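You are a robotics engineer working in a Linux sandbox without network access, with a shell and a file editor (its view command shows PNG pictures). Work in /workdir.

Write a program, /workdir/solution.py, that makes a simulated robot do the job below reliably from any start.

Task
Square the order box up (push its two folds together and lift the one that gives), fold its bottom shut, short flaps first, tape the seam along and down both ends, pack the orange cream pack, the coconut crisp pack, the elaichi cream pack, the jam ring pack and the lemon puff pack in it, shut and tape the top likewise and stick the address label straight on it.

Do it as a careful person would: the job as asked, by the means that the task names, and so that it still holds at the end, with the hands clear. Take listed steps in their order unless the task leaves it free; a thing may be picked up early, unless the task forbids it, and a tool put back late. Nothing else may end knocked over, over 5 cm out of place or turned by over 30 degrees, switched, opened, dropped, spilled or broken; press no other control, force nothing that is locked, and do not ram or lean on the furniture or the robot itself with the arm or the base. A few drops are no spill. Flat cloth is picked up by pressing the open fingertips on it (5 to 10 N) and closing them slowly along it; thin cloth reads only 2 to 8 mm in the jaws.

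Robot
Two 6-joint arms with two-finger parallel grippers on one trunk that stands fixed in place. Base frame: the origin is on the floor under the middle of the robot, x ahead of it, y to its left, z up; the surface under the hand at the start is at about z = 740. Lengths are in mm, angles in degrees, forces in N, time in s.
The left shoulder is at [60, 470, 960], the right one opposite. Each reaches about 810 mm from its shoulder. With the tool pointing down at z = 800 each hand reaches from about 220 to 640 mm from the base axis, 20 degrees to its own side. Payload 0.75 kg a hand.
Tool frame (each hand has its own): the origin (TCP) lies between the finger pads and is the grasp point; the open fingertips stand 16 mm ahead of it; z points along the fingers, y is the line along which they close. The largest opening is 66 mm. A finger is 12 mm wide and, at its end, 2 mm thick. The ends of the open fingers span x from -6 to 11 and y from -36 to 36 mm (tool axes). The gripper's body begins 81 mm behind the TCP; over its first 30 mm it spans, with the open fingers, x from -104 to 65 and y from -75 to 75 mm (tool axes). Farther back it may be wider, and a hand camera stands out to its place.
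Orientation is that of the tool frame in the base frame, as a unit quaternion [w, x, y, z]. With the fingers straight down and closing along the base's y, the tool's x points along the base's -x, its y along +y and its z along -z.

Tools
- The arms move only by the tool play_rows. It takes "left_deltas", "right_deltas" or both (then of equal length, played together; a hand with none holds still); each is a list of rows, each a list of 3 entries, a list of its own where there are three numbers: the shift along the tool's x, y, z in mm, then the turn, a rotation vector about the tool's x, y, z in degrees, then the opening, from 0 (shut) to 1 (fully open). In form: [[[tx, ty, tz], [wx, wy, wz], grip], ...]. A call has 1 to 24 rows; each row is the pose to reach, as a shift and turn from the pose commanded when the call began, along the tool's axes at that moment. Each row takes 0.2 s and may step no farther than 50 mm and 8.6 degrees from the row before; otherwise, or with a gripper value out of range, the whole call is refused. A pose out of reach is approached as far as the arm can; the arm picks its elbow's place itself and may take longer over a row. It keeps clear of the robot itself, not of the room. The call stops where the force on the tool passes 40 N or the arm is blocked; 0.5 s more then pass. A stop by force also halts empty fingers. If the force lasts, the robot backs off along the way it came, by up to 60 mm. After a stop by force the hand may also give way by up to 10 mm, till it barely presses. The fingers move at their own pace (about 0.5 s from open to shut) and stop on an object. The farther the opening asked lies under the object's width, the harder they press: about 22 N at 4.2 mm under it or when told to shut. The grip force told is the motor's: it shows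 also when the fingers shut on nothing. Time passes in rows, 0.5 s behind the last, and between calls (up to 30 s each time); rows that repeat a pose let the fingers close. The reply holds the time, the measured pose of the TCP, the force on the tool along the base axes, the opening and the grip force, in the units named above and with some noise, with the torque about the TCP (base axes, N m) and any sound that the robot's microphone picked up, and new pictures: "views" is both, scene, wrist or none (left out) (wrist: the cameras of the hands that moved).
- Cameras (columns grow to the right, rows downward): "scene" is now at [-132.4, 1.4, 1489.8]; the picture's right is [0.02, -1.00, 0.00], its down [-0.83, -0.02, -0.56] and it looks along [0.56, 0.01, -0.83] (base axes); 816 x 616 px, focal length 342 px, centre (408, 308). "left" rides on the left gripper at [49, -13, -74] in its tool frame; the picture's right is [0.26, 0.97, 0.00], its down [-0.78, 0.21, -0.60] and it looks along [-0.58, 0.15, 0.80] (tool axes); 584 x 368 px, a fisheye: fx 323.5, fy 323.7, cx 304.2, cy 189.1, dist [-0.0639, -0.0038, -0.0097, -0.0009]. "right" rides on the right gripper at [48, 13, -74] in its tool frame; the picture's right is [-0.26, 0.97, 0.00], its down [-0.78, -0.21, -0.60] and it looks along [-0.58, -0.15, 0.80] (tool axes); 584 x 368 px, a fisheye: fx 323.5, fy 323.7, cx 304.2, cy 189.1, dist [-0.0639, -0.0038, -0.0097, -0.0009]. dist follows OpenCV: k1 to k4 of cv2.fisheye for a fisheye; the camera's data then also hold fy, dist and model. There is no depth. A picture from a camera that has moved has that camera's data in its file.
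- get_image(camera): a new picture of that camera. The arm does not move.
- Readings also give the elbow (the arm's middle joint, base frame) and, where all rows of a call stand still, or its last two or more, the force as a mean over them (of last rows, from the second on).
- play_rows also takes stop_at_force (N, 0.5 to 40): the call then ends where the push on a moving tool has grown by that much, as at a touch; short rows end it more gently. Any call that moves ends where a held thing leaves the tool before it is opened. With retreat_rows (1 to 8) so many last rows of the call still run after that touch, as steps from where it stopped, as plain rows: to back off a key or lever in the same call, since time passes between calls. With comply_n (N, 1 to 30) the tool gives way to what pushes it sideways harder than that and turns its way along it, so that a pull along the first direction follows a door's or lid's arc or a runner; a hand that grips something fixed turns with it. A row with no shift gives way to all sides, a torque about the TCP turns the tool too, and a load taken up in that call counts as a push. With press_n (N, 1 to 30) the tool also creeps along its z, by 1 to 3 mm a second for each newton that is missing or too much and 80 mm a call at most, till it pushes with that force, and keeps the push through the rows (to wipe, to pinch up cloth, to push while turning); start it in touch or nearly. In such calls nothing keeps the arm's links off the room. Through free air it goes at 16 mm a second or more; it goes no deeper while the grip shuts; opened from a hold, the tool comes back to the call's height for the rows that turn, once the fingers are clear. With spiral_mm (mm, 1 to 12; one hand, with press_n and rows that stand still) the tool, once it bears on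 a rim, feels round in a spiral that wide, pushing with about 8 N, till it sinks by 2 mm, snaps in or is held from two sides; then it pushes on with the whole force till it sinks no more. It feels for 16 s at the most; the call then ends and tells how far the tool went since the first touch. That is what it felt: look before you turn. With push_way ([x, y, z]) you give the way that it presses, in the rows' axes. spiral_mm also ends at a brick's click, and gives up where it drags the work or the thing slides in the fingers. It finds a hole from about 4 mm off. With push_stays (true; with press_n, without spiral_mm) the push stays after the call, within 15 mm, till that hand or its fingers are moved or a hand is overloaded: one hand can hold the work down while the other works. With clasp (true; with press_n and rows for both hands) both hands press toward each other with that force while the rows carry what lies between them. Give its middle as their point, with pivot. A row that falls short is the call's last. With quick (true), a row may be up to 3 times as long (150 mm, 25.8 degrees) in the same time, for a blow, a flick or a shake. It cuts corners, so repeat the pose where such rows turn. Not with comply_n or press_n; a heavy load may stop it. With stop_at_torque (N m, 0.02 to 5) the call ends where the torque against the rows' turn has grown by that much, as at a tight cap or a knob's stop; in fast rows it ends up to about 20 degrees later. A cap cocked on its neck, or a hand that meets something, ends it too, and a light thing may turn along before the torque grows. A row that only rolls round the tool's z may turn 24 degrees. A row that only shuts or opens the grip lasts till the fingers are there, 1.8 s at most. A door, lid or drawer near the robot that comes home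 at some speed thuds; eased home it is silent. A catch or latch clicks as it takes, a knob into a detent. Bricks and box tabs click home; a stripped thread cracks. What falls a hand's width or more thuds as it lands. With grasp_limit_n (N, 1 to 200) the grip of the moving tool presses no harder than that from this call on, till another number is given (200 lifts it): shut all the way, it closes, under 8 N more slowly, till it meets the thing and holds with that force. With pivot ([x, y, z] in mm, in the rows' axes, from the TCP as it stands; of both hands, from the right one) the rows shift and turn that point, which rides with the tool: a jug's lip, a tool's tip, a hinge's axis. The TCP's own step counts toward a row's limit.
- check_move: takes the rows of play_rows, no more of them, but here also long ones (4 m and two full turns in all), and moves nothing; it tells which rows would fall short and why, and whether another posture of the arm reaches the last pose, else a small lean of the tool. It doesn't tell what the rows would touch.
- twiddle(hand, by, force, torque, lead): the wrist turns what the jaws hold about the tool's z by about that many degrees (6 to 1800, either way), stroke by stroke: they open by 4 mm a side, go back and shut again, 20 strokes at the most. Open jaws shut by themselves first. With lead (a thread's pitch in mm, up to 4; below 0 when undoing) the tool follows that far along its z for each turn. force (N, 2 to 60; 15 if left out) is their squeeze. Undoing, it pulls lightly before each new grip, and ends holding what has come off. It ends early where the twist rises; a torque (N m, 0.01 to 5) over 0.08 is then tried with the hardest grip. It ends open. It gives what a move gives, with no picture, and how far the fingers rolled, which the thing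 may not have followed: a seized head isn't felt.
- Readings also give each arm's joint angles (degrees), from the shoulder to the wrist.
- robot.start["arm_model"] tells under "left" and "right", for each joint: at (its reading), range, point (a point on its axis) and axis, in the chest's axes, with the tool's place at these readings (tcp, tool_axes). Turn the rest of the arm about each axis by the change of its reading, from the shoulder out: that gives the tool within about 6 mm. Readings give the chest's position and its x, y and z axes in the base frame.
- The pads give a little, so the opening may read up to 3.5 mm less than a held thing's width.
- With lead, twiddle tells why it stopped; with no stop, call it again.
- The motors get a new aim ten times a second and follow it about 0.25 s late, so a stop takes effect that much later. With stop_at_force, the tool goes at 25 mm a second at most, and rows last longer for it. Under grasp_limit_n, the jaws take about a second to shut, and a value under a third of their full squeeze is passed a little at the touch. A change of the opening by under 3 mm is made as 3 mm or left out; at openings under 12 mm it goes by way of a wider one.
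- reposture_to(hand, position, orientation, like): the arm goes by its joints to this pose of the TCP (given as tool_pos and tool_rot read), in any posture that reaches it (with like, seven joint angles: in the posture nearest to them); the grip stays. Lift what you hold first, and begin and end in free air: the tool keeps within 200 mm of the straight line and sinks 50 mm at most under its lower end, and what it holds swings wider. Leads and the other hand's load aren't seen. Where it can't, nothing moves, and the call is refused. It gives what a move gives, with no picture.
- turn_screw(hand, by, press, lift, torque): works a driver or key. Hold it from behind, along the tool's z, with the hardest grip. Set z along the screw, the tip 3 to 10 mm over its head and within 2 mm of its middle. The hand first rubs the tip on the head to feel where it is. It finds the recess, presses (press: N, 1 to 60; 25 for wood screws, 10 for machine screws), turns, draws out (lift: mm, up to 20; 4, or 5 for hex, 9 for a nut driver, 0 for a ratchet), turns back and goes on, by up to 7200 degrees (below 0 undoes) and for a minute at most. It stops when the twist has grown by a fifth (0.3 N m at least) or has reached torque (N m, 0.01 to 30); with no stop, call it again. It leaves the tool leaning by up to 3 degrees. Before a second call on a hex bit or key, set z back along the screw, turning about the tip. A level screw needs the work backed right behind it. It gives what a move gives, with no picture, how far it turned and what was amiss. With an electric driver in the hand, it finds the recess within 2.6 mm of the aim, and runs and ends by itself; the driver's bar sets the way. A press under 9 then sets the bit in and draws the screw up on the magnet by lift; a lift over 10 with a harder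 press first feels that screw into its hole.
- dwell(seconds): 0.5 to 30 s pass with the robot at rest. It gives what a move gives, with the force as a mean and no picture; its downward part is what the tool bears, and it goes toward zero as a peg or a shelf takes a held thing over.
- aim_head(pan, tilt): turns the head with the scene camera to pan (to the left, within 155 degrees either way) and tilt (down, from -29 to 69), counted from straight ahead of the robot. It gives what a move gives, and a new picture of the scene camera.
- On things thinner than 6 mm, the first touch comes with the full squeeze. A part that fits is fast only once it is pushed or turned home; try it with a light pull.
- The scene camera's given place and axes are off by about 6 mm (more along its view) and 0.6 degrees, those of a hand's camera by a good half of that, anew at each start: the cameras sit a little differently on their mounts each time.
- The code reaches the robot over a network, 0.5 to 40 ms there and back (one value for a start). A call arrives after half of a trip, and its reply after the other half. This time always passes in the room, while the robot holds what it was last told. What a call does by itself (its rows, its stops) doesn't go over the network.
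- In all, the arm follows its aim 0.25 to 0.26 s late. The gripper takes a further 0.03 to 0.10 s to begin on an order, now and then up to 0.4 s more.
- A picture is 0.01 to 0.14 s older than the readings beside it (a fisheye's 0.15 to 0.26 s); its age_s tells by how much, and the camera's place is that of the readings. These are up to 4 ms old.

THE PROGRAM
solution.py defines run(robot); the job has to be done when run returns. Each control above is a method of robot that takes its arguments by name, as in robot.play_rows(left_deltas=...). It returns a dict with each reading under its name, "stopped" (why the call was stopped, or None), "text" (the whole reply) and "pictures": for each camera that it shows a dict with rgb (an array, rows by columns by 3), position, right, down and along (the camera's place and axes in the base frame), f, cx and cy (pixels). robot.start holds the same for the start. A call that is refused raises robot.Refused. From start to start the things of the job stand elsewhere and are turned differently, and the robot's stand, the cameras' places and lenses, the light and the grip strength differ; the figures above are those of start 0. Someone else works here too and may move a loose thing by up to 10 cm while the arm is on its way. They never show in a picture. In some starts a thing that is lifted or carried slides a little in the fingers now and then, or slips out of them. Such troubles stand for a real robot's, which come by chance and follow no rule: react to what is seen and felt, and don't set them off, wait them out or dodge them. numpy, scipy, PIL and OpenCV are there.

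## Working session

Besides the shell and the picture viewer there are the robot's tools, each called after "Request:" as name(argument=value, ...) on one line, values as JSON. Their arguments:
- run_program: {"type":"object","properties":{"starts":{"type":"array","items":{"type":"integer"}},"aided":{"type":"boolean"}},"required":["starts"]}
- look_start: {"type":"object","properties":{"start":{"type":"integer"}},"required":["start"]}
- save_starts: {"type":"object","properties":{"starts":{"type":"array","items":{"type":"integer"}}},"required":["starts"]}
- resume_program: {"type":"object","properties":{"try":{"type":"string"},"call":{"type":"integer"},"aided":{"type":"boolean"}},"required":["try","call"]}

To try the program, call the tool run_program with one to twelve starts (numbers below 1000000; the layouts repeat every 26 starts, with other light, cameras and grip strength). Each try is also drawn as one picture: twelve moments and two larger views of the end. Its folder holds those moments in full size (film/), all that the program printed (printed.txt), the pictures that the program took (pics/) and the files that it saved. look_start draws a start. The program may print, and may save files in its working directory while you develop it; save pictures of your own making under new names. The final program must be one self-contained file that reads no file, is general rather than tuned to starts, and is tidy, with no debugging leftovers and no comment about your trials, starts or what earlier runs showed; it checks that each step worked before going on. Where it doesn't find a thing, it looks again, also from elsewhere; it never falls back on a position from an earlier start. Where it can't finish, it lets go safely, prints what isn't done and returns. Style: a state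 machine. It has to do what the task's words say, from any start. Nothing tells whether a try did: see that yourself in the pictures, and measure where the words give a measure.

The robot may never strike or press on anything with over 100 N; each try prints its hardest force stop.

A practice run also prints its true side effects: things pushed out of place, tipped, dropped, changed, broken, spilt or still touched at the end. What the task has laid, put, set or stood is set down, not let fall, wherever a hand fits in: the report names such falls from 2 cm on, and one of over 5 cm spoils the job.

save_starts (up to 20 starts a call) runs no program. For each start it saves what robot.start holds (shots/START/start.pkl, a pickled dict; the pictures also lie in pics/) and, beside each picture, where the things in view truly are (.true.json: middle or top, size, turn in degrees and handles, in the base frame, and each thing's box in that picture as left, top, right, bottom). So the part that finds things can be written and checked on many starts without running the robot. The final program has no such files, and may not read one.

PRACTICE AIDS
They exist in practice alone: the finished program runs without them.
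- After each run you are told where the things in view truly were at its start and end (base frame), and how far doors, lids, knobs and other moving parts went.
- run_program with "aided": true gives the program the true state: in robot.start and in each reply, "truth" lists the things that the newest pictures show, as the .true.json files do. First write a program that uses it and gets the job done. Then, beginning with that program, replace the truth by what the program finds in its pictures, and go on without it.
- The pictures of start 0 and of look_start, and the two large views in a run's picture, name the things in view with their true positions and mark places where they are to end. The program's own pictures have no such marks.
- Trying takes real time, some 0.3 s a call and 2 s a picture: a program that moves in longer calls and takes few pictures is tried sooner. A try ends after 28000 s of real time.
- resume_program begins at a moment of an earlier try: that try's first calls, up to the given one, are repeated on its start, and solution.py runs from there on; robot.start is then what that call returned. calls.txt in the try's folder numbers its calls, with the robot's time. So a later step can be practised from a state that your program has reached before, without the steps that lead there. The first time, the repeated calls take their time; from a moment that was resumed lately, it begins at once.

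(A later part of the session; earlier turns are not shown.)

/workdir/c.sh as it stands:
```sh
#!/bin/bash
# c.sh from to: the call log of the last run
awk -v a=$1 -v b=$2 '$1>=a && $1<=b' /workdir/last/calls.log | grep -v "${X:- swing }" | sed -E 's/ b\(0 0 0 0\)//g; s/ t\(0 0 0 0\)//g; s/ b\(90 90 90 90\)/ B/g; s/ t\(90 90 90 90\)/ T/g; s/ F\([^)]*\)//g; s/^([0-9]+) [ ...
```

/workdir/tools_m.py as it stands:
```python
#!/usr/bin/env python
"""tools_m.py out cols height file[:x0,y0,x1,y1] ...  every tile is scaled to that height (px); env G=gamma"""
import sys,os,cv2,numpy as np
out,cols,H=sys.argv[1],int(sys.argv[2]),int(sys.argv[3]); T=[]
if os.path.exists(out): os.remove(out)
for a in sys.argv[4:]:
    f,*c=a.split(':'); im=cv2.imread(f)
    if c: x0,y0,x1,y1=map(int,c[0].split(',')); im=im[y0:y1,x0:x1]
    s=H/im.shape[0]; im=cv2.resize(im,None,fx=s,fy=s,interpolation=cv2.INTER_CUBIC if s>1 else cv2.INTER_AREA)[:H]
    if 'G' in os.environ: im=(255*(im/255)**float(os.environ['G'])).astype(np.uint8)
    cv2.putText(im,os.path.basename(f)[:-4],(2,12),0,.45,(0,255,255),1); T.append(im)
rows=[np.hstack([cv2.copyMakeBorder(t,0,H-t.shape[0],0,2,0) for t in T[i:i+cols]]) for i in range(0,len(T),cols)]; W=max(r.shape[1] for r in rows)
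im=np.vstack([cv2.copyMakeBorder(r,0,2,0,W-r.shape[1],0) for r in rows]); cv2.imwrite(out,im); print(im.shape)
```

```bash
cd /workdir && ./c.sh 323 358 | cut -c1-190; ./tools_m.py tmp/m.png 3 420 runs/087_start0/p/{325,336,358}_scene.png:330,150,650,450
```

```text
323 roll_tape:1554 R(602 -250 1150) lag(0 1 -4) push(-1 -1 2) o22   TR(-169 -11 27) box(388 -112 144)
325 see_gun_in_hand:1490 look scene
326 roll_tape:1554 R(601 -254 1149) lag(1 -5 -3) push(1 1 1) o22   TR(-174 3 25) box(388 -112 144)
327 roll_tape:1554 R(600 -252 1078) lag(0 0 -1) push(-1 0 1) o22   TR(-170 -2 -46) box(388 -112 144)
328 roll_tape:1554 R(576 -235 1076) lag(-4 3 -2) push(-2 1 1) o22  {'heard': 'rip'} TR(-142 1 -48) box(388 -112 144)
329 roll_tape:1554 R(552 -217 1077) lag(-13 13 1) push(-5 3 1) o24   TR(-142 -7 -58) box(386 -112 144)
330 roll_tape:1554 R(551 -215 1096) lag(-14 13 0) push(-4 2 2) o24   TR(-143 -6 -41) box(386 -112 144)
331 roll_tape:1554 R(551 -214 1127) lag(-14 13 1) push(-4 2 2) o24  {'heard': 'rip'} TR(-142 -6 -9) box(386 -112 144)
332 roll_tape:1554 R(585 -241 1126) lag(-2 -3 -2) push(2 2 0) o22   TR(-168 -18 -8) box(387 -112 144)
333 roll_tape:1554 R(573 -232 1161) lag(2 -3 -1) push(0 0 0) o22   TR(-167 -13 22) box(387 -112 144)
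334 roll_tape:1554 R(543 -211 1159) lag(0 -3 -2) push(1 1 1) o22   TR(-128 -11 20) box(387 -112 144)
336 see_roller:1497 look scene
337 roll_tape:1554 R(539 -212 1159) lag(2 -3 0) push(0 1 0) o22   TR(-127 -2 18) box(387 -112 144)
338 roll_tape:1554 R(539 -214 1151) lag(7 -4 6) push(-2 0 -2) o22   TR(-132 -2 10) box(387 -112 144)
339 roll_tape:1554 R(538 -217 1138) lag(7 -17 -5) push(-1 1 -4) o22   TR(-145 8 -4) box(383 -109 144)
340 roll_tape:1554 R(538 -218 1131) lag(6 -18 -7) push(0 2 -4) o22   TR(-144 10 -11) box(383 -109 144)
341 roll_tape:1554 R(538 -218 1125) lag(6 -18 -8) push(0 2 -3) o22   TR(-144 10 -17) box(383 -109 144)
342 roll_tape:1554 R(538 -218 1121) lag(6 -18 -7) push(0 2 -4) o22   TR(-142 8 -20) box(383 -109 144)
343 roll_tape:1554 R(525 -208 1107) lag(16 -31 -22) push(-2 2 2) o22   TR(-143 7 -39) box(383 -109 144)
344 roll_tape:1554 R(506 -196 1107) lag(24 -39 -23) push(-5 3 3) o24  {'heard': 'rip'} TR(-145 8 -40) box(381 -111 143)
345 roll_tape:1554 R(506 -193 1138) lag(25 -28 -7) push(-5 2 3) o24  {'heard': 'rip'} TR(-144 -3 -10) box(377 -110 142)
346 roll_tape:1554 R(502 -189 1163) lag(18 -20 -5) push(-3 2 1) o24   TR(-135 -6 15) box(375 -108 142)
347 roll_tape:1554 R(500 -188 1161) lag(22 -26 -7) push(-3 3 2) o24   TR(-135 -4 13) box(375 -108 142)
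348 lift_off:395 L(319 -56 993) lag(6 -2 15) push(-3 5 -7) o48   TR(-121 1 15) box(366 -94 147)
349 tape_seam:1807 L(385 5 1015) lag(10 3 32) push(1 -6 -18) o8   TR(-127 11 17) box(373 -37 137)
350 tape_seam:1808 L(382 4 960) lag(8 3 2) push(-4 3 -17) o7   TR(-127 29 17) box(376 -29 140)
356 roll_tape:1554 R(398 -105 1163) lag(-4 2 -5) push(-2 -1 4) o22   TR(-132 25 22) box(372 -25 140)
358 see_roller:1497 look scene
(422, 1350, 3)
```

View /workdir/tmp/m.png

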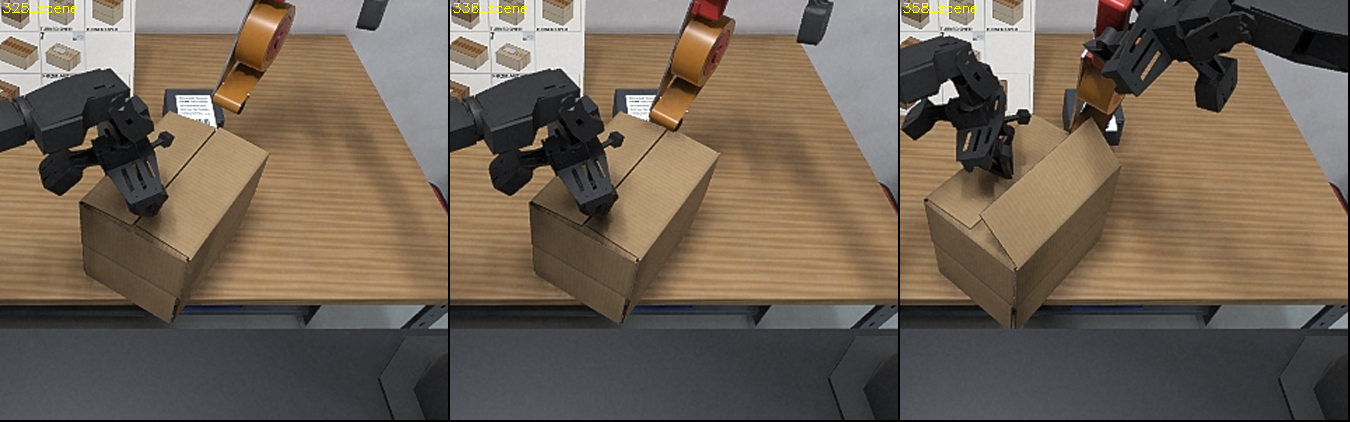

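```bash
cd /workdir; ls src; wc -l src/*; cat src/b_arms.py
```

```text
a_geom.py
b_arms.py
c_calib.py
d_paths.py
e_box.py
f_things.py
g_poses.py
h_job.py
  162 src/a_geom.py
  233 src/b_arms.py
  138 src/c_calib.py
  146 src/d_paths.py
  194 src/e_box.py
  192 src/f_things.py
  151 src/g_poses.py
  778 src/h_job.py
 1994 total


# -------------------------------------------------------------------- arms

TIP = 16.0                                              # fingertips ahead of the TCP
SAG = vec(0, 0.15, -0.10, 0, 0, 0)                      # motors rest this far off their aim ...
SAG_PER_NM = vec(0, 0.145, 0.155, 0.45, 0.30, 0.5)      # ... and this much more under load
GIVE_PER_NM = vec(0.8, 0.21, 0.25, 0.9, 0.45, 4.5)       # what they give to a push on the tool
DRAG = vec(0.08, 0.20, 0.14, 0.17, 0.25, 0.30)          # friction makes them trail by this ...
DRAG_PER_NM = vec(0, 0.085, 0.105, 0.40, 0.05, 0.3)     # ... and by this much more under load
MOST_TORQUE = 10.0                                      # the shoulder cannot bear much more (N m)


class Arm:
    """One arm. Poses are true ones: joint offsets, sag and friction are allowed for here."""

    def __init__(self, name, reading):
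        self.name = name
        self.side = 1 if name == 'left' else -1
        self.signs = vec(-1, 1, 1, -1, 1, -1) if name == 'left' else np.ones(6)
        self.shoulder = np.array(reading['chest position']) + reading['arm_model'][name]['point'][1]
        self.offset = np.zeros(6)
        self.mount = (np.zeros(3), np.eye(3))
        self.way = np.zeros(6)
        self.push = np.zeros(3)
        self.hold(None)
        self.read(reading)
        self.grip = min(1.0, self.opening / 66)
        self.aim = (self.read_p, self.read_R)
        self.goal_q = self.q

    def hold(self, thing, weight=0.0, middle=TIP * Z, contact=TIP * Z, corners=(), underside=Z):
        """Notes what the hand holds, with its points and the side that is to stay down, in tool axes."""
        self.holds, self.load, self.contact, self.underside = thing, (weight, middle), contact, underside
        self.carried = np.reshape(corners, (-1, 3))

    def read(self, reading):
        self.motors = np.array(reading[self.name + '_joint angles'])[[0, 1, 3, 4, 5, 6]] * self.signs
        self.read_p = np.array(reading[self.name + '_tool_pos'])
        self.read_R = from_quat(reading[self.name + '_tool_rot'])
        self.force = np.array(reading[self.name + '_wrist_force'])
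        self.opening = reading[self.name + '_opening']

    @property
    def q(self):
        return self.motors + self.offset

    @property
    def pose(self):
        """Where the tool is."""
        p, R = chain(self.shoulder, self.q)[:2]
        p0, R0 = chain(self.shoulder, self.motors)[:2]
        return self.read_p + p - p0, R @ R0.T @ self.read_R

    @property
    def goal(self):
        """Where the tool was last sent."""
        return chain(self.shoulder, self.goal_q)[:2]

    @property
    def lag(self):
        """How far the point of contact is held off its goal."""
        (p, R), (goal_p, goal_R) = self.pose, self.goal
        return p - goal_p + (R - goal_R) @ self.contact

    def solve(self, p, R, near=None):
        """The joint angles for a pose that lie nearest to the given ones."""
        near = self.goal_q if near is None else near
        found = postures(self.shoulder, p, R)
        if not found:
            raise Trouble(f'the {self.name} arm cannot reach {np.round(p)}')
        return min(found, key=lambda q: np.abs(q - near).sum())

    def torque(self, q):
        """What the weight of the arm and its load puts on each joint (N m)."""
        p, R, points, axes = chain(self.shoulder, q)
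        shoulder, elbow, wrist = points[1:4]
        weights = [((shoulder + elbow) / 2, 7.8, 2), (elbow + 0.35 * (wrist - elbow), 3.1, 3),
                   (elbow + 0.8 * (wrist - elbow), 3.9, 4), (wrist + 40 * R[:, 2], 1.2, 5),
                   (wrist + 100 * R[:, 2] - 10 * R[:, 0], 6.4, 6), (p + R @ self.load[1], self.load[0], 6)]
        torque = np.zeros(6)
        for at, newtons, joints in weights:
            torque[:joints] += newtons / 1000 * (np.cross(at - points, -Z) * axes).sum(1)[:joints]
        return torque

    def give(self, q):
        """How the joints yield (degrees) to a newton along each axis at the point of contact."""
        p, R, points, axes = chain(self.shoulder, q)
        return GIVE_PER_NM[:, None] * np.cross(axes, p + R @ self.contact - points) / 1000

    @property
    def felt(self):
        """The force with which the tool pushes, from how far the joints are held off their aim."""
        give, off = self.give(self.q), self.q - self.goal_q
        trust = 1 / vec(0.1, 0.2, 0.2, 0.3, 0.25, 0.5)
        return self.push - np.linalg.lstsq(give * trust[:, None], off * trust, rcond=None)[0]

    def command(self, q, way, push):
        """The pose to command so that the joints, moving this way, rest at q and push with this force."""
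        torque = self.torque(q)
        lead = (DRAG + DRAG_PER_NM * np.abs(torque)) * way - SAG - SAG_PER_NM * torque + self.give(q) @ push
        return chain(self.shoulder, q - self.offset + lead)[:2]

    def plan(self, path):
        """Rows (joints, way, commanded pose, grip, push) along a path of (position, axes, grip, push)."""
        q, way, rows = self.goal_q, self.way, []
        for p, R, grip, push in path:
            new = self.solve(p, R, q)
            if joint_room(new - self.offset) < 1 or np.abs(new - q).max() > 22:
                raise Trouble(f'the {self.name} arm has no posture for {np.round(p)}')
            q, way = new, np.clip(way + (new - q) / 0.15, -1, 1)
            rows.append((q, way, self.command(q, way, push), grip, push))
        return rows


class Body:
    """The robot: both arms and the cameras."""

    def __init__(self, robot):
        self.robot = robot
        self.left, self.right = self.arms = Arm('left', robot.start), Arm('right', robot.start)
        self.head_shift, self.head_turn = np.zeros(3), np.eye(3)
        self.gains = {}
        self.blocks = {}
        self.heard = ''

    def call(self, name, **arguments):
        try:
            reply = getattr(self.robot, name)(**arguments)
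        except self.robot.Refused as refusal:
            raise Trouble(f'{name} was refused: {refusal}') from None
        if 'left_tool_pos' in reply:
            for arm in self.arms:
                arm.read(reply)
        self.heard += str(reply.get('heard', ''))
        return reply

    def look(self, arm=None):
        """A picture from an arm's camera or, with none, from the head's."""
        name = arm.name if arm else 'scene'
        self.call('dwell', seconds=0.5)
        view = View(self.call('get_image', camera=name)['pictures'][name])
        view.arm, view.gains = arm, self.gains.get(name)
        if arm is None:
            view.p, view.R = view.p + self.head_shift, self.head_turn @ view.R
        else:
            p, view.tool = arm.pose
            to_true = view.tool @ arm.read_R.T
            view.p = p + to_true @ (view.p - arm.read_p) + view.tool @ arm.mount[0]
            view.R = view.tool @ arm.mount[1] @ arm.read_R.T @ view.R
            view.q = arm.q
        return view

    def swing(self, arm, q, splits=3):
        """Takes an arm through free air to these joint angles, in halves if the whole way is refused."""
        way = np.clip(arm.way + (q - arm.q) / 0.15, -1, 1)
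        p, R = arm.command(q, way, np.zeros(3))
        like = np.insert((q - arm.offset) * arm.signs, 2, 0.0)
        try:
            reply = self.call('reposture_to', hand=arm.name, position=p.tolist(), orientation=to_quat(R),
                              like=like.tolist())
        except Trouble:
            if not splits:
                raise
            self.swing(arm, (arm.goal_q + q) / 2, splits - 1)
            return self.swing(arm, q, splits - 1)
        arm.goal_q, arm.way, arm.aim, arm.push = q, way, (p, R), np.zeros(3)
        if reply['stopped']:
            arm.goal_q, arm.aim = arm.q, (arm.read_p, arm.read_R)
            raise Trouble(f'the {arm.name} arm was stopped on its way')

    def glide(self, arm, q, legs):
        """Takes the point of contact along a straight line by the joints, which also gets past a straight wrist."""
        start = arm.goal_q
        ends = [p + R @ arm.contact for p, R, *_ in (chain(arm.shoulder, start), chain(arm.shoulder, q))]
        for k in np.linspace(0, 1, legs + 1)[1:]:
            now = start + (q - start) * k
            for _ in range(10):
                p, R = chain(arm.shoulder, now)[:2]
                at = p + R @ arm.contact
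                now[:3] += np.linalg.solve(jacobian(arm.shoulder, now, at)[:3, :3], ends[0] + (ends[1] - ends[0]) * k - at)
            self.swing(arm, now)

    def move(self, routes, step=24.0, spin=6.0, wait=0):
        """Moves arms in step along their lists of (position, axes, grip, push); None keeps a value."""
        paths = {arm: [(*arm.goal, arm.grip, arm.push)] for arm in routes}
        for i in range(max(map(len, routes.values()))):
            legs, count = {}, 1
            for arm, route in routes.items():
                old = paths[arm][-1]
                new = tuple(route[min(i, len(route) - 1)]) + (None,) * 3
                p, R, grip, push = (was if now is None else now for was, now in zip(old, new))
                shift, twist, more = p - old[0], turn_of(old[1].T @ R), push - old[3]
                legs[arm] = (old, shift, twist, grip, more)
                count = max(count, np.linalg.norm(shift) / step + np.linalg.norm(more) / 3,
                            np.linalg.norm(twist) / spin + np.linalg.norm(more) / 10)
            count = int(np.ceil(count - 1e-6))
            for arm, (old, shift, twist, grip, more) in legs.items():
                paths[arm] += [(old[0] + shift * k / count, old[1] @ turn(twist * k / count), grip,
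                                old[3] + more * k / count) for k in range(1, count + 1)]
        plans = {arm: arm.plan(path[1:] + path[-1:] * wait) for arm, path in paths.items()}
        for first in range(0, len(next(iter(plans.values()))), 24):
            self._play({arm: rows[first:first + 24] for arm, rows in plans.items()})

    def _play(self, plans):
        deltas = {arm.name + '_deltas': [[(arm.aim[1].T @ (p - arm.aim[0])).tolist(),
                                          turn_of(arm.aim[1].T @ R).tolist(), float(grip)]
                                         for _, _, (p, R), grip, _ in rows] for arm, rows in plans.items()}
        reply = self.call('play_rows', **deltas)
        if reply['stopped'] or any('out of reach' in key for key in reply):
            for arm, rows in plans.items():
                _, arm.way, _, arm.grip, _ = min(rows, key=lambda row: np.abs(row[0] - arm.q).sum())
                arm.goal_q, arm.aim, arm.push = arm.q, (arm.read_p, arm.read_R), np.zeros(3)
            for arm in plans:
                with suppress(Trouble):
                    self.swing(arm, arm.q, splits=0)
            raise Trouble(reply['stopped'] or 'a hand fell short of its path')
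        for arm, rows in plans.items():
            arm.goal_q, arm.way, arm.aim, arm.grip, arm.push = rows[-1]

    def go(self, arm, *route, **options):
        self.move({arm: route}, **options)

    def both(self, *pairs, **options):
        self.move(dict(zip(self.arms, zip(*pairs))), **options)

    def grip(self, arm, grip, wait=3):
        self.go(arm, (None, None, grip), wait=wait)

    def lift_off(self, arm, *shifts):
        """Ends a push and takes the hand through these shifts from where it is."""
        p, R = arm.goal
        self.go(arm, (p, R, None, np.zeros(3)), *[(p + shift, R) for shift in shifts], step=15)
```

```bash
cd /workdir; cat src/h_job.py | sed -n 1,480p
```

```text
# ------------------------------------------------------------------ the job

# Where the box is worked on (x, y, yaw), and where the gun waits meanwhile.
FLAT_SITE, ROLL_SITE, FOLD_SITE, TAPE_SITE = (405, -45, 90), (388, -30, 90), (376, -111, 136), (382, -113, 143)
PACK_SITE, LABEL_SITE = (383, 40, 90), (400, 60, 90)
GUN_PARK = Place(vec(585, -470, GUN_LEVEL), 25.0)
# For each pack: where along the box it goes down, where it is laid, and the level that it lies on.
PACK_SLOTS = ((-50, -50, 8), (12, -48, 8), (14, 14, 4), (-49, -49, 52), (12, 12, 48))
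LABEL_OFF_SEAM = -46.0
TRIES = 6


class Job:
    """The state machine. Each state looks at how things are, does its step, checks it and names the next state."""

    def __init__(self, robot):
        self.body = Body(robot)
        self.left, self.right = self.body.arms
        self.box = Box(440, 130, 90, LYING, shear=2)
        self.edges = self.label = self.gun = self.gun_home = self.gun_seat = None
        self.packs, self.bare, self.gun_hangs = {}, [], False
        self.tries, self.attempt = Counter(), 0
        self.to_do = ['square the box up', 'shut its bottom', 'tape its bottom', *(f'pack the {name}' for name in PACKS),
                      'shut its top', 'tape its top', 'stick the label on', 'put the tape gun back']

    def run(self, state=None):
        state = state or self.survey
        while state:
            self.attempt = self.tries[state.__name__, len(self.to_do)]
            self.tries[state.__name__, len(self.to_do)] += 1
            if self.attempt >= TRIES:
                return self.give_up()
            try:
                state = state()
            except Trouble as trouble:
                print(f'{state.__name__}: {trouble}')
                self.withdraw()
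        print('The box is packed, taped and labelled.')

    def done(self, step):
        if step in self.to_do:
            self.to_do.remove(step)

    def withdraw(self):
        """Takes the hands up and away; one that holds the flaps down stays."""
        for arm in self.body.arms:
            if arm.holds != 'flaps':
                with suppress(Trouble):
                    if arm.holds is None:
                        self.body.grip(arm, min(1, max(arm.grip, (arm.opening + 14) / 66)))
                    p, R = arm.goal
                    if clearance(self.body, arm, arm.goal_q) < 30:
                        self.body.lift_off(arm, Z * 10 - R[:, 2] * 15, Z * max(40, 990 - p[2]) - R[:, 2] * 25)
                if arm.holds != 'gun':
                    with suppress(Trouble):
                        self.rest(arm)

    def rest(self, *arms):
        for arm in arms or self.body.arms:
            travel(self.body, arm, REST[arm.name])

    def give_up(self):
        with suppress(Trouble):
            if self.left.holds == 'flaps':
                self.left.hold(None)
            self.withdraw()
            self.put_gun_aside()
            self.rest()
        print('Not done:', ', '.join(self.to_do))

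    # ---- looking

    def seek(self, what, finder):
        """Finds a thing with the head's camera or, failing that, with the cameras of free hands."""
        found = finder(self.body.look())
        free = [arm for arm in self.body.arms if arm.holds is None and not arm.push.any()]
        if found is None and free:
            self.rest(*free)
            found = finder(self.body.look())
        for arm in free:
            for q in SURVEY[arm.name][:4]:
                if found is not None:
                    break
                if clearance(self.body, arm, vec(*q)) > 30:
                    travel(self.body, arm, vec(*q))
                    found = finder(self.body.look(arm))
                    self.rest(arm)
        if found is None:
            raise Trouble(f'{what} is not to be seen')
        return found

    def expect(self, box):
        self.box, self.body.blocks['box'] = box, box.block

    def see_box(self, *others):
        """Finds the box, in the shape that it should have or in one of these others."""
        def finder(view):
            self.edges = EdgeMap(view)
            box = max((self.edges.search(box, 136, 33) for box in (self.box, *others)), key=self.edges.rate)
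            return box if self.edges.clarity(box) > (0.075 if box.is_at(self.box.site, 15, 4) else 0.115) else None

        self.expect(self.seek('the box', finder))
        return self.box

    def see_flaps(self, *which):
        self.expect(self.edges.settle(self.edges.fit_flaps(self.box, self.box.end, which)))
        return [getattr(self.box, self.box.end)[i] for i in which]

    def see_gun(self):
        self.gun = self.seek('the tape gun', find_gun)
        self.body.blocks['gun'] = Block(self.gun.p, (310, 125, 60), self.gun.axes)

    def see_pack(self, name):
        keep_off = [block for key, block in self.body.blocks.items() if key not in PACKS]
        self.packs[name] = pack = self.seek(f'the {name}', lambda view: find_pack(view, name, (210, -300), (800, 620), keep_off))
        self.body.blocks[name] = Block(pack.p, (140, 50, 50), pack.axes)
        return pack

    def confirm(self, what, arm, shape, place, mm):
        """Makes sure that a thing still lies under the hand that is about to take it."""
        seen, share = fit_place(self.body.look(arm), shape, place, 0.2)
        if share < 0.15 or np.any(np.abs((seen.p - place.p) @ place.axes) > (20, mm, 1)):
            raise Trouble(f'{what} has been moved')
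        return seen

    def approach(self, routes):
        """Brings hands to the starts of their routes and makes sure that the box is still where it was."""
        for arm, route in routes.items():
            if route[0][2] is not None and abs(route[0][2] - arm.grip) > 0.01:
                self.body.grip(arm, route[0][2], wait=1)
            reach(self.body, arm, route)
        edges = EdgeMap(self.body.look())
        found = edges.search(self.box, 112, 18)
        if not found.is_at(self.box.site, 7, 3) and edges.rate(found) > edges.rate(self.box) + 25:
            self.expect(found)
            raise Trouble('the box has been moved')

    def approach_both(self, *pairs):
        self.approach(dict(zip(self.body.arms, zip(*pairs))))

    # ---- moving the box

    def place_box(self, site, mm, degrees):
        """Brings the box to a site in the way that suits its shape."""
        for _ in range(4):
            box = self.box
            if box.is_at(site, mm, degrees):
                return
            move = self.drag_box if box.roll == LYING else self.carry_box if max(getattr(box, box.end)) < 45 else self.slide_box
            move(box, site)
            self.expect(box.at(site))
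            self.see_shear() if box.roll == LYING else self.see_box()
        if not self.box.is_at(site, 2 * mm, 2 * degrees):
            raise Trouble('the box does not go to its site')

    def carry_box(self, box, site):
        body, there = self.body, box.at(site)
        way = [on_flap_tops(box.at(site, part), 0, 12) for part in np.linspace(0, 1, 8)]
        self.approach_both(on_flap_tops(box, 0.6, 50), on_flap_tops(box, 0.6), *way)
        body.both(on_flap_tops(box, 0.6, 15), on_flap_tops(box, 0.6), step=15)
        body.both(on_flap_tops(box, 0), wait=4)
        if min(arm.opening for arm in body.arms) < 0.5:
            raise Trouble('a hand has missed its flap')
        packed = len(PACKS) - len(self.packs)
        self.left.hold(None, 1 + 0.5 * packed)
        self.right.hold(None, 1 + 0.7 * packed)
        try:
            body.both(*way, step=15, spin=4)
            body.both(on_flap_tops(there, 0), step=6)
        finally:
            for arm in body.arms:
                arm.hold(None)
        body.both(on_flap_tops(there, 0), wait=1)
        body.both(on_flap_tops(there, 0.6), wait=3)
        body.both(on_flap_tops(there, 0.6, 15), on_flap_tops(there, 0.6, 55))

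    def drag_box(self, box, site):
        there, shears = box.at(site), np.linspace(box.shear, 2, int(box.shear / 10) + 1)
        way = [on_flat(box.at(site, part), 2, 8) for part in np.linspace(0, 1, 8)]
        down, up = [on_flat(box, shear) for shear in shears], [on_flat(there, shear) for shear in shears[::-1]]
        self.approach_both(on_flat(box, box.shear, 0, 40), *down, *way, *up)
        self.body.both(*down, way[0], step=10, wait=1)
        drags = [3 * unit(end[0] - start[0] + 1e-3) for start, end in zip(way[0], way[-1])]
        self.body.both(*[[(p, R, grip, push + drag) for (p, R, grip, push), drag in zip(pair, drags)] for pair in way],
                       way[-1], *up, on_flat(there, box.shear, 0, 60), step=12, spin=3)

    def slide_box(self, box, site):
        there = box.at(site)
        way = [on_corners(box.at(site, part), 6) for part in np.linspace(0, 1, 8)]
        self.approach_both(on_corners(box, 0, 16, 55), on_corners(box, 0, 16), *way)
        self.body.both(on_corners(box, 0, 16), on_corners(box), way[0], step=10, wait=1)
        self.body.both(*way, step=12, spin=3)
        self.body.both(on_corners(there), on_corners(there, 0, 12), on_corners(there, 0, 12, 55), step=12)

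    def roll_box(self, roll, site):
        """Clasps the box by its ends, turns it about its length and sets it down at a site."""
        body, box = self.body, self.box
        there = replace(box.at(site), roll=roll)
        start, end = (each.centre + each.axes[:, 2] * 14 * (box.bottom == SHUT) for each in (box, there))
        first = 180 if box.roll == LYING else 0
        last, over = first + roll - box.roll, np.append((start + end)[:2] / 2, 930)
        dips = [15 * cosd(angle) ** 2 for angle in (first, last)]

        def hands(x, y, z, *more):
            return on_ends(vec(x, y, z), *more)

        keys = [(*start, box.yaw, first, dips[0], 10), (*start[:2], 925, box.yaw, first, 3, 10),
                (*over, (box.yaw + there.yaw) / 2, (first + last) / 2, 0, 10), (*end[:2], 920, there.yaw, last, 0, 10),
                (*(end + Z * 30), there.yaw, last, dips[1] * 0.7, 10), (*(end - Z * 3), there.yaw, last, dips[1] * 0.8, 10)]
        beside, after = hands(*keys[0][:6], 0, 30), hands(*keys[-1][:6], 0, 25)
        way = sweep(hands, keys, 8)
        self.approach_both([raised(pose, Z * 60) for pose in beside], beside, *way)
        body.both(beside)
        body.both(hands(*keys[0][:6], 0, 3), hands(*keys[0]), step=10, wait=2)
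        body.both(*way, step=15)
        self.expect(there)
        body.both(hands(*keys[-1][:6]), after, step=10)
        body.both([raised(pose, Z * 100 - pose[1][:, 2] * 15) for pose in after])

    # ---- the gun

    def take_gun(self):
        body, arm = self.body, self.right
        self.put_gun_aside()
        self.see_gun()
        body.grip(arm, 0.75, wait=1)
        p, R = on_handle(self.gun)
        q = max(postures(arm.shoulder, p, R), key=joint_room, default=None)
        travel(body, arm, arm.solve(p + Z * 90, R, q))
        body.glide(arm, arm.solve(p + Z * 48, R), 1)
        seen = self.confirm('the tape gun', arm, GUN_SHAPE, self.gun, 12)
        p = p + R[:, 1] * ((seen.p - self.gun.p) @ R[:, 1])
        for height in (24, 6, 3, 0.5, -2):              # as deep as the table and the gun's base plate allow
            body.glide(arm, arm.solve(p + Z * height, R), 1)
            if arm.force[2] > 7:
                for back in (10, 4):
                    body.glide(arm, arm.solve(p + Z * (height + back), R), 1)
                break
        body.grip(arm, 0, wait=4)
        if not 15 < arm.opening < 28:
            body.grip(arm, 0.75)
            raise Trouble('the handle of the tape gun is not in the jaws')
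        del body.blocks['gun']
        self.gun_home = self.gun_home or self.gun
        self.hold_gun(GUN_SEAT)
        body.glide(arm, arm.solve(p + Z * 60, R), 2)
        if arm.opening < 12:
            raise Trouble('the tape gun has slipped out')

    def hold_gun(self, seat):
        self.gun_seat, (middle, axes) = seat, gun_in_hand(*seat)
        corners = np.vstack([lattice((-153, -100, -40), (-30, -5), (-20, 20)), lattice((-20, 34, 90), (-48, 8, 62), (-29, 29)),
                             lattice((125, 153), (-62, -22), (-29, 29))])
        self.right.hold('gun', 4.5, middle + axes @ (25 * X), middle + axes @ ROLLER, middle + corners @ axes.T, -axes[:, 2])

    def gun_pose(self, seat):
        (p, R), (middle, axes) = self.right.pose, gun_in_hand(*seat)
        return p + R @ middle, R @ axes

    def gun_sag(self, view):
        """How far the roll of the gun, just lifted, has stayed behind the hand."""
        def pose(values):
            return self.gun.p + Z * (56 - values[0]), self.gun.axes

        return Silhouette(view, GUN_SHAPE, *pose([10]), 0.5).fit(pose, vec(12))[0][0]

    def see_gun_in_hand(self):
        """Measures how the gun sits in the jaws."""
        def pose(values):
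            return self.gun_pose(GUN_SEAT + (values[0], values[1], 0, values[2]))

        (slant, ahead, up), share = Silhouette(self.body.look(), HELD_GUN_SHAPE, *pose(FREE), 0.5).fit(pose, vec(4, 4, 2))
        if share < 0.1 or self.right.opening < 12 or slant > 12 or abs(up) > 16:
            raise Trouble('the tape gun has slipped')
        self.hold_gun(GUN_SEAT + (slant, ahead - np.clip(ahead, -5, 13), 0, up))

    def see_roller(self):
        """Measures box and gun anew after a push; gives how far the roller has been twisted back."""
        view = self.body.look()
        self.expect(EdgeMap(view).settle(self.box))
        slant, aside = find_roller(view, lambda slant, aside: self.gun_pose(self.gun_seat + (slant, aside / 6, aside, 0)))
        self.hold_gun(self.gun_seat + (slant, 0, 0, 0))
        return aside

    def put_gun(self, place):
        body, arm = self.body, self.right
        if self.gun_hangs:
            self.turn_gun(hanging=False)
        p, R = on_handle(place)
        q = max(postures(arm.shoulder, p + Z * 25, R), key=joint_room, default=None)
        travel(body, arm, arm.solve(p + Z * 85, R, q))
        body.glide(arm, q, 2)
        for height in (14, 8, 5, 3):
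            body.glide(arm, arm.solve(p + Z * height, R), 1)
            if arm.force[2] > 5:
                break
        arm.hold(None)
        self.gun, body.blocks['gun'] = place, Block(place.p, (310, 125, 60), place.axes)
        body.grip(arm, 0.75)
        body.glide(arm, arm.solve(p + Z * 90, R), 3)

    def put_gun_aside(self):
        if self.right.holds == 'gun':
            if self.right.opening > 12:
                self.put_gun(GUN_PARK if self.gun_hangs else self.gun)
            self.right.hold(None)
            self.gun_hangs = False
            self.rest(self.right)

    def turn_gun(self, hanging):
        """Turns the gun roller down, or back level, without its weight twisting it sideways in the jaws."""
        arm, self.gun_hangs = self.right, True
        stations = [(vec(530, -450, 925), turn(Z * yaw) @ frame(-Z, Y)) for yaw in (GUN_PARK.yaw, self.box.yaw - 270)]
        for p, R in (stations + [self.roller(-165, 50, -15)[:2]])[::1 if hanging else -1]:
            travel(self.body, arm, arm.solve(p, R, vec(0, 0, 90, 0, 90, 0)))
        self.gun_hangs = hanging

    def roller(self, spot, height, slope, wall=0.0, down=0.0):
        """The pose that puts the gun's roller over the seam, pushing on an end wall or downwards."""
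        (along, across), arm = self.box.level_axes, self.right
        point = self.box.lid + along * spot + across * 0.6 * wall + Z * (height + 2)
        for angle in slope + np.sign(20 - slope) * np.arange(0, 20, 2):
            ahead, aside = lean(along, angle), -along * cosd(angle) + Z * sind(angle)
            R = np.column_stack([ahead, aside, np.cross(ahead, aside)]) @ gun_in_hand(*self.gun_seat)[1].T
            pose = touch(point, R, arm.contact, 0, along * wall - Z * down)
            if np.linalg.norm(pose[0] - HAND * R[:, 2] - arm.shoulder) < 590:
                break
        return pose

    def roll_tape(self, *keys):
        """Rolls the gun through these roller poses, keeping up a downward push; returns how often the tape was heard to rip."""
        arm, self.body.heard, sink = self.right, '', 0.0
        for key in keys:
            p, R, grip, push = self.roller(*key)
            for _ in range(4):
                self.body.go(arm, (p - Z * sink * (push[2] < 0), R, grip, push), step=8, wait=1)
                if push[2] == 0:
                    break
                before, sink = sink, np.clip(sink - np.clip(arm.lag[2], -5, 5), -12, 15)
                if sink < before + 2:
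                    break
        return self.body.heard.count('rip')

    # ---- states

    def survey(self):
        body = self.body
        body.call('aim_head', pan=0, tilt=52)
        for arm in body.arms:
            body.swing(arm, REST[arm.name])
        views = [body.look()]
        for arm in body.arms:
            for q in SURVEY[arm.name]:
                body.swing(arm, vec(*q))
                views.append(body.look(arm))
            body.swing(arm, REST[arm.name])
        for name, arm in (('scene', None), ('left', self.left), ('right', self.right)):
            body.gains[name] = white_balance([view for view in views if view.arm is arm])
        calibrate(body, views, self.seek('the label', find_label).p)
        self.label = self.seek('the label', find_label)
        body.blocks['feeder'] = Block(self.label.p + vec(14, 0, -37), (145, 110, 76))
        body.blocks['leaflet'] = Block(self.label.p + vec(160, 330, 45), (180, 480, 240))
        self.see_box()
        self.see_gun()
        for name in PACKS:
            self.see_pack(name)
        return self.park_gun

    def park_gun(self):
        self.take_gun()
        self.put_gun(GUN_PARK)
        self.rest(self.right)
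        self.see_gun()
        if np.linalg.norm(self.gun.p - GUN_PARK.p) > 60:
            raise Trouble('the tape gun is still in the way')
        return self.square_up

    def see_shear(self):
        box = self.see_box(*(replace(self.box, shear=shear) for shear in (2, 15, 27, 39, 51, 63, 76, 90)))
        for reach_degrees in (12, 4):
            box = self.edges.settle(self.edges.fit_shear(box, np.clip(box.shear + np.linspace(-1, 1, 9) * reach_degrees, 2, 135)))
        self.expect(box)
        return box

    def open_box(self, box):
        """Pushes the folds together, lifts the right one till the walls stand upright, and lets the box sink half way back."""
        body, along = self.body, box.level_axes[0]
        force = 21 + min(2 * self.attempt, 6)
        keys = [(2, force), (5, force), (10, force), (20, 15), (30, 10), (40, 6), (55, 4), (70, 4), (85, 4), (100, 3)]
        keys = [key for key in keys if key[0] > box.shear - 12]
        beside, touching = (on_folds(box, keys[0][0], 0, gap) for gap in (14, 0))
        self.approach_both([raised(pose, Z * 60) for pose in beside], beside, *sweep(partial(on_folds, box), keys))
        body.both([raised(pose, Z * 10) for pose in beside], step=15)
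        body.both(*[(left[:3] + (-2 * Z,), right) for left, right in (beside, touching)], step=5)
        for before, (shear, force) in zip(keys[:1] + keys, keys):
            body.both(*sweep(partial(on_folds, box), [before, (shear, force)]), step=12, wait=2 * (shear < 15))
            if (self.left.lag - self.right.lag) @ along > 20 or self.right.felt @ along < force - 10:
                break
        body.call('dwell', seconds=8)
        back = sweep(partial(on_folds, box), [(shear, 0, 0), (min(shear, 35), 0, 10)], 12)
        body.both(*back, [raised(pose, Z * 90 + side * along * 20) for pose, side in zip(back[-1], (1, -1))], step=12)
        self.expect(replace(box, shear=45))
        self.rest()
        if self.see_shear().shear < 22:
            raise Trouble('the fold does not give')

    def set_creases(self, box):
        """Bends the half open box well past square, so that it springs back to square."""
        body, along = self.body, box.level_axes[0]

        def hands(shear, force, gap=0.0):
            return on_folds(box, shear, min(force, 3), gap / 2)[0], on_ridge(box, shear, force, gap, gap / 8)

        start, beside = box.shear, hands(box.shear, 0, 32)
        raising = sweep(hands, [(start, 2), ((start + 95) / 2, 3), (95, 6)], 6)
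        bending = sweep(partial(on_ridge, box), [(95, 10), (105, 7), (115, 5), (135, 4)])
        self.approach({self.left: [raised(beside[0], Z * 60), beside[0], *(pair[0] for pair in raising)],
                       self.right: [raised(beside[1], Z * 50), beside[1], *(pair[1] for pair in raising), *bending]})
        body.both(beside, step=15)
        body.both(hands(start, 0), *raising, hands(95, 10), step=10)
        body.lift_off(self.left, along * 20 + Z * 20, along * 170 + Z * 150)
        body.go(self.right, *bending, step=10)
        body.call('dwell', seconds=min(15 + 5 * self.attempt, 30))
        body.go(self.right, *sweep(partial(on_ridge, box), [(135, 4), (105, 5), (90, 5)], 8), step=10)
        body.go(self.right, on_ridge(box, 90), on_ridge(box, 90, 0, 20, 8), step=5)
        body.go(self.right, on_ridge(box, 90, 0, 30, 80))
        self.expect(replace(box, shear=90))
        self.rest()

    def square_up(self):
        if self.see_shear().shear < 60:
            self.place_box(FLAT_SITE, 20, 4)
        if self.box.shear < 22:
            self.open_box(self.box)
        if self.box.shear < 82:
            self.set_creases(self.box)
        if self.see_shear().shear < 82:
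            raise Trouble(f'the box has sprung back to {self.box.shear:.0f} degrees')
        self.done('square the box up')
        return self.stand_bottom_up

    def stand_bottom_up(self):
        if self.see_box(replace(self.box, roll=BOTTOM_UP)).roll == LYING:
            self.roll_box(BOTTOM_UP, ROLL_SITE)
            self.rest()
            if self.see_box(replace(self.box, roll=LYING)).roll == LYING:
                raise Trouble('the box has not turned')
        self.expect(replace(self.box, shear=90))
        return self.present_box

    def present_box(self):
        self.see_box()
        self.place_box(FOLD_SITE, 10, 3)
        return self.shut_flaps

    def shut_flaps(self):
        body = self.body
        self.see_box(self.box.ajar)
        front, back, *short = self.see_flaps(0, 2, 1, 3)
        if max(front, back) < 35 and self.box.end == 'top':
            self.pin_short_flaps(self.box)
        else:
            if max(front, back) < 35 and min(short) < 80:
                self.bend_short_flaps(self.box)
            self.start_long_flaps(self.box)
        box = self.box
        body.both(*sweep(partial(on_long_flaps, box), LONG_FOLD[1:]), step=10)
        body.call('dwell', seconds=10)
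        body.go(self.left, on_long_flap(box, -1, 90, 15))
        self.left.hold('flaps')
        along, across = box.level_axes
        body.lift_off(self.right, Z * 30 + (across - along) * 10, Z * 70 + (across - along) * 40)
        self.expect(replace(box, **{box.end: SHUT}))
        self.rest(self.right)
        box = self.see_box()
        ajar = self.edges.fit_flaps(box, box.end, (0, 2), range(30, 96, 3))
        if self.edges.rate(ajar) > self.edges.rate(box) + 8 and min(getattr(ajar, box.end)) < 82:
            self.left.hold(None)
```

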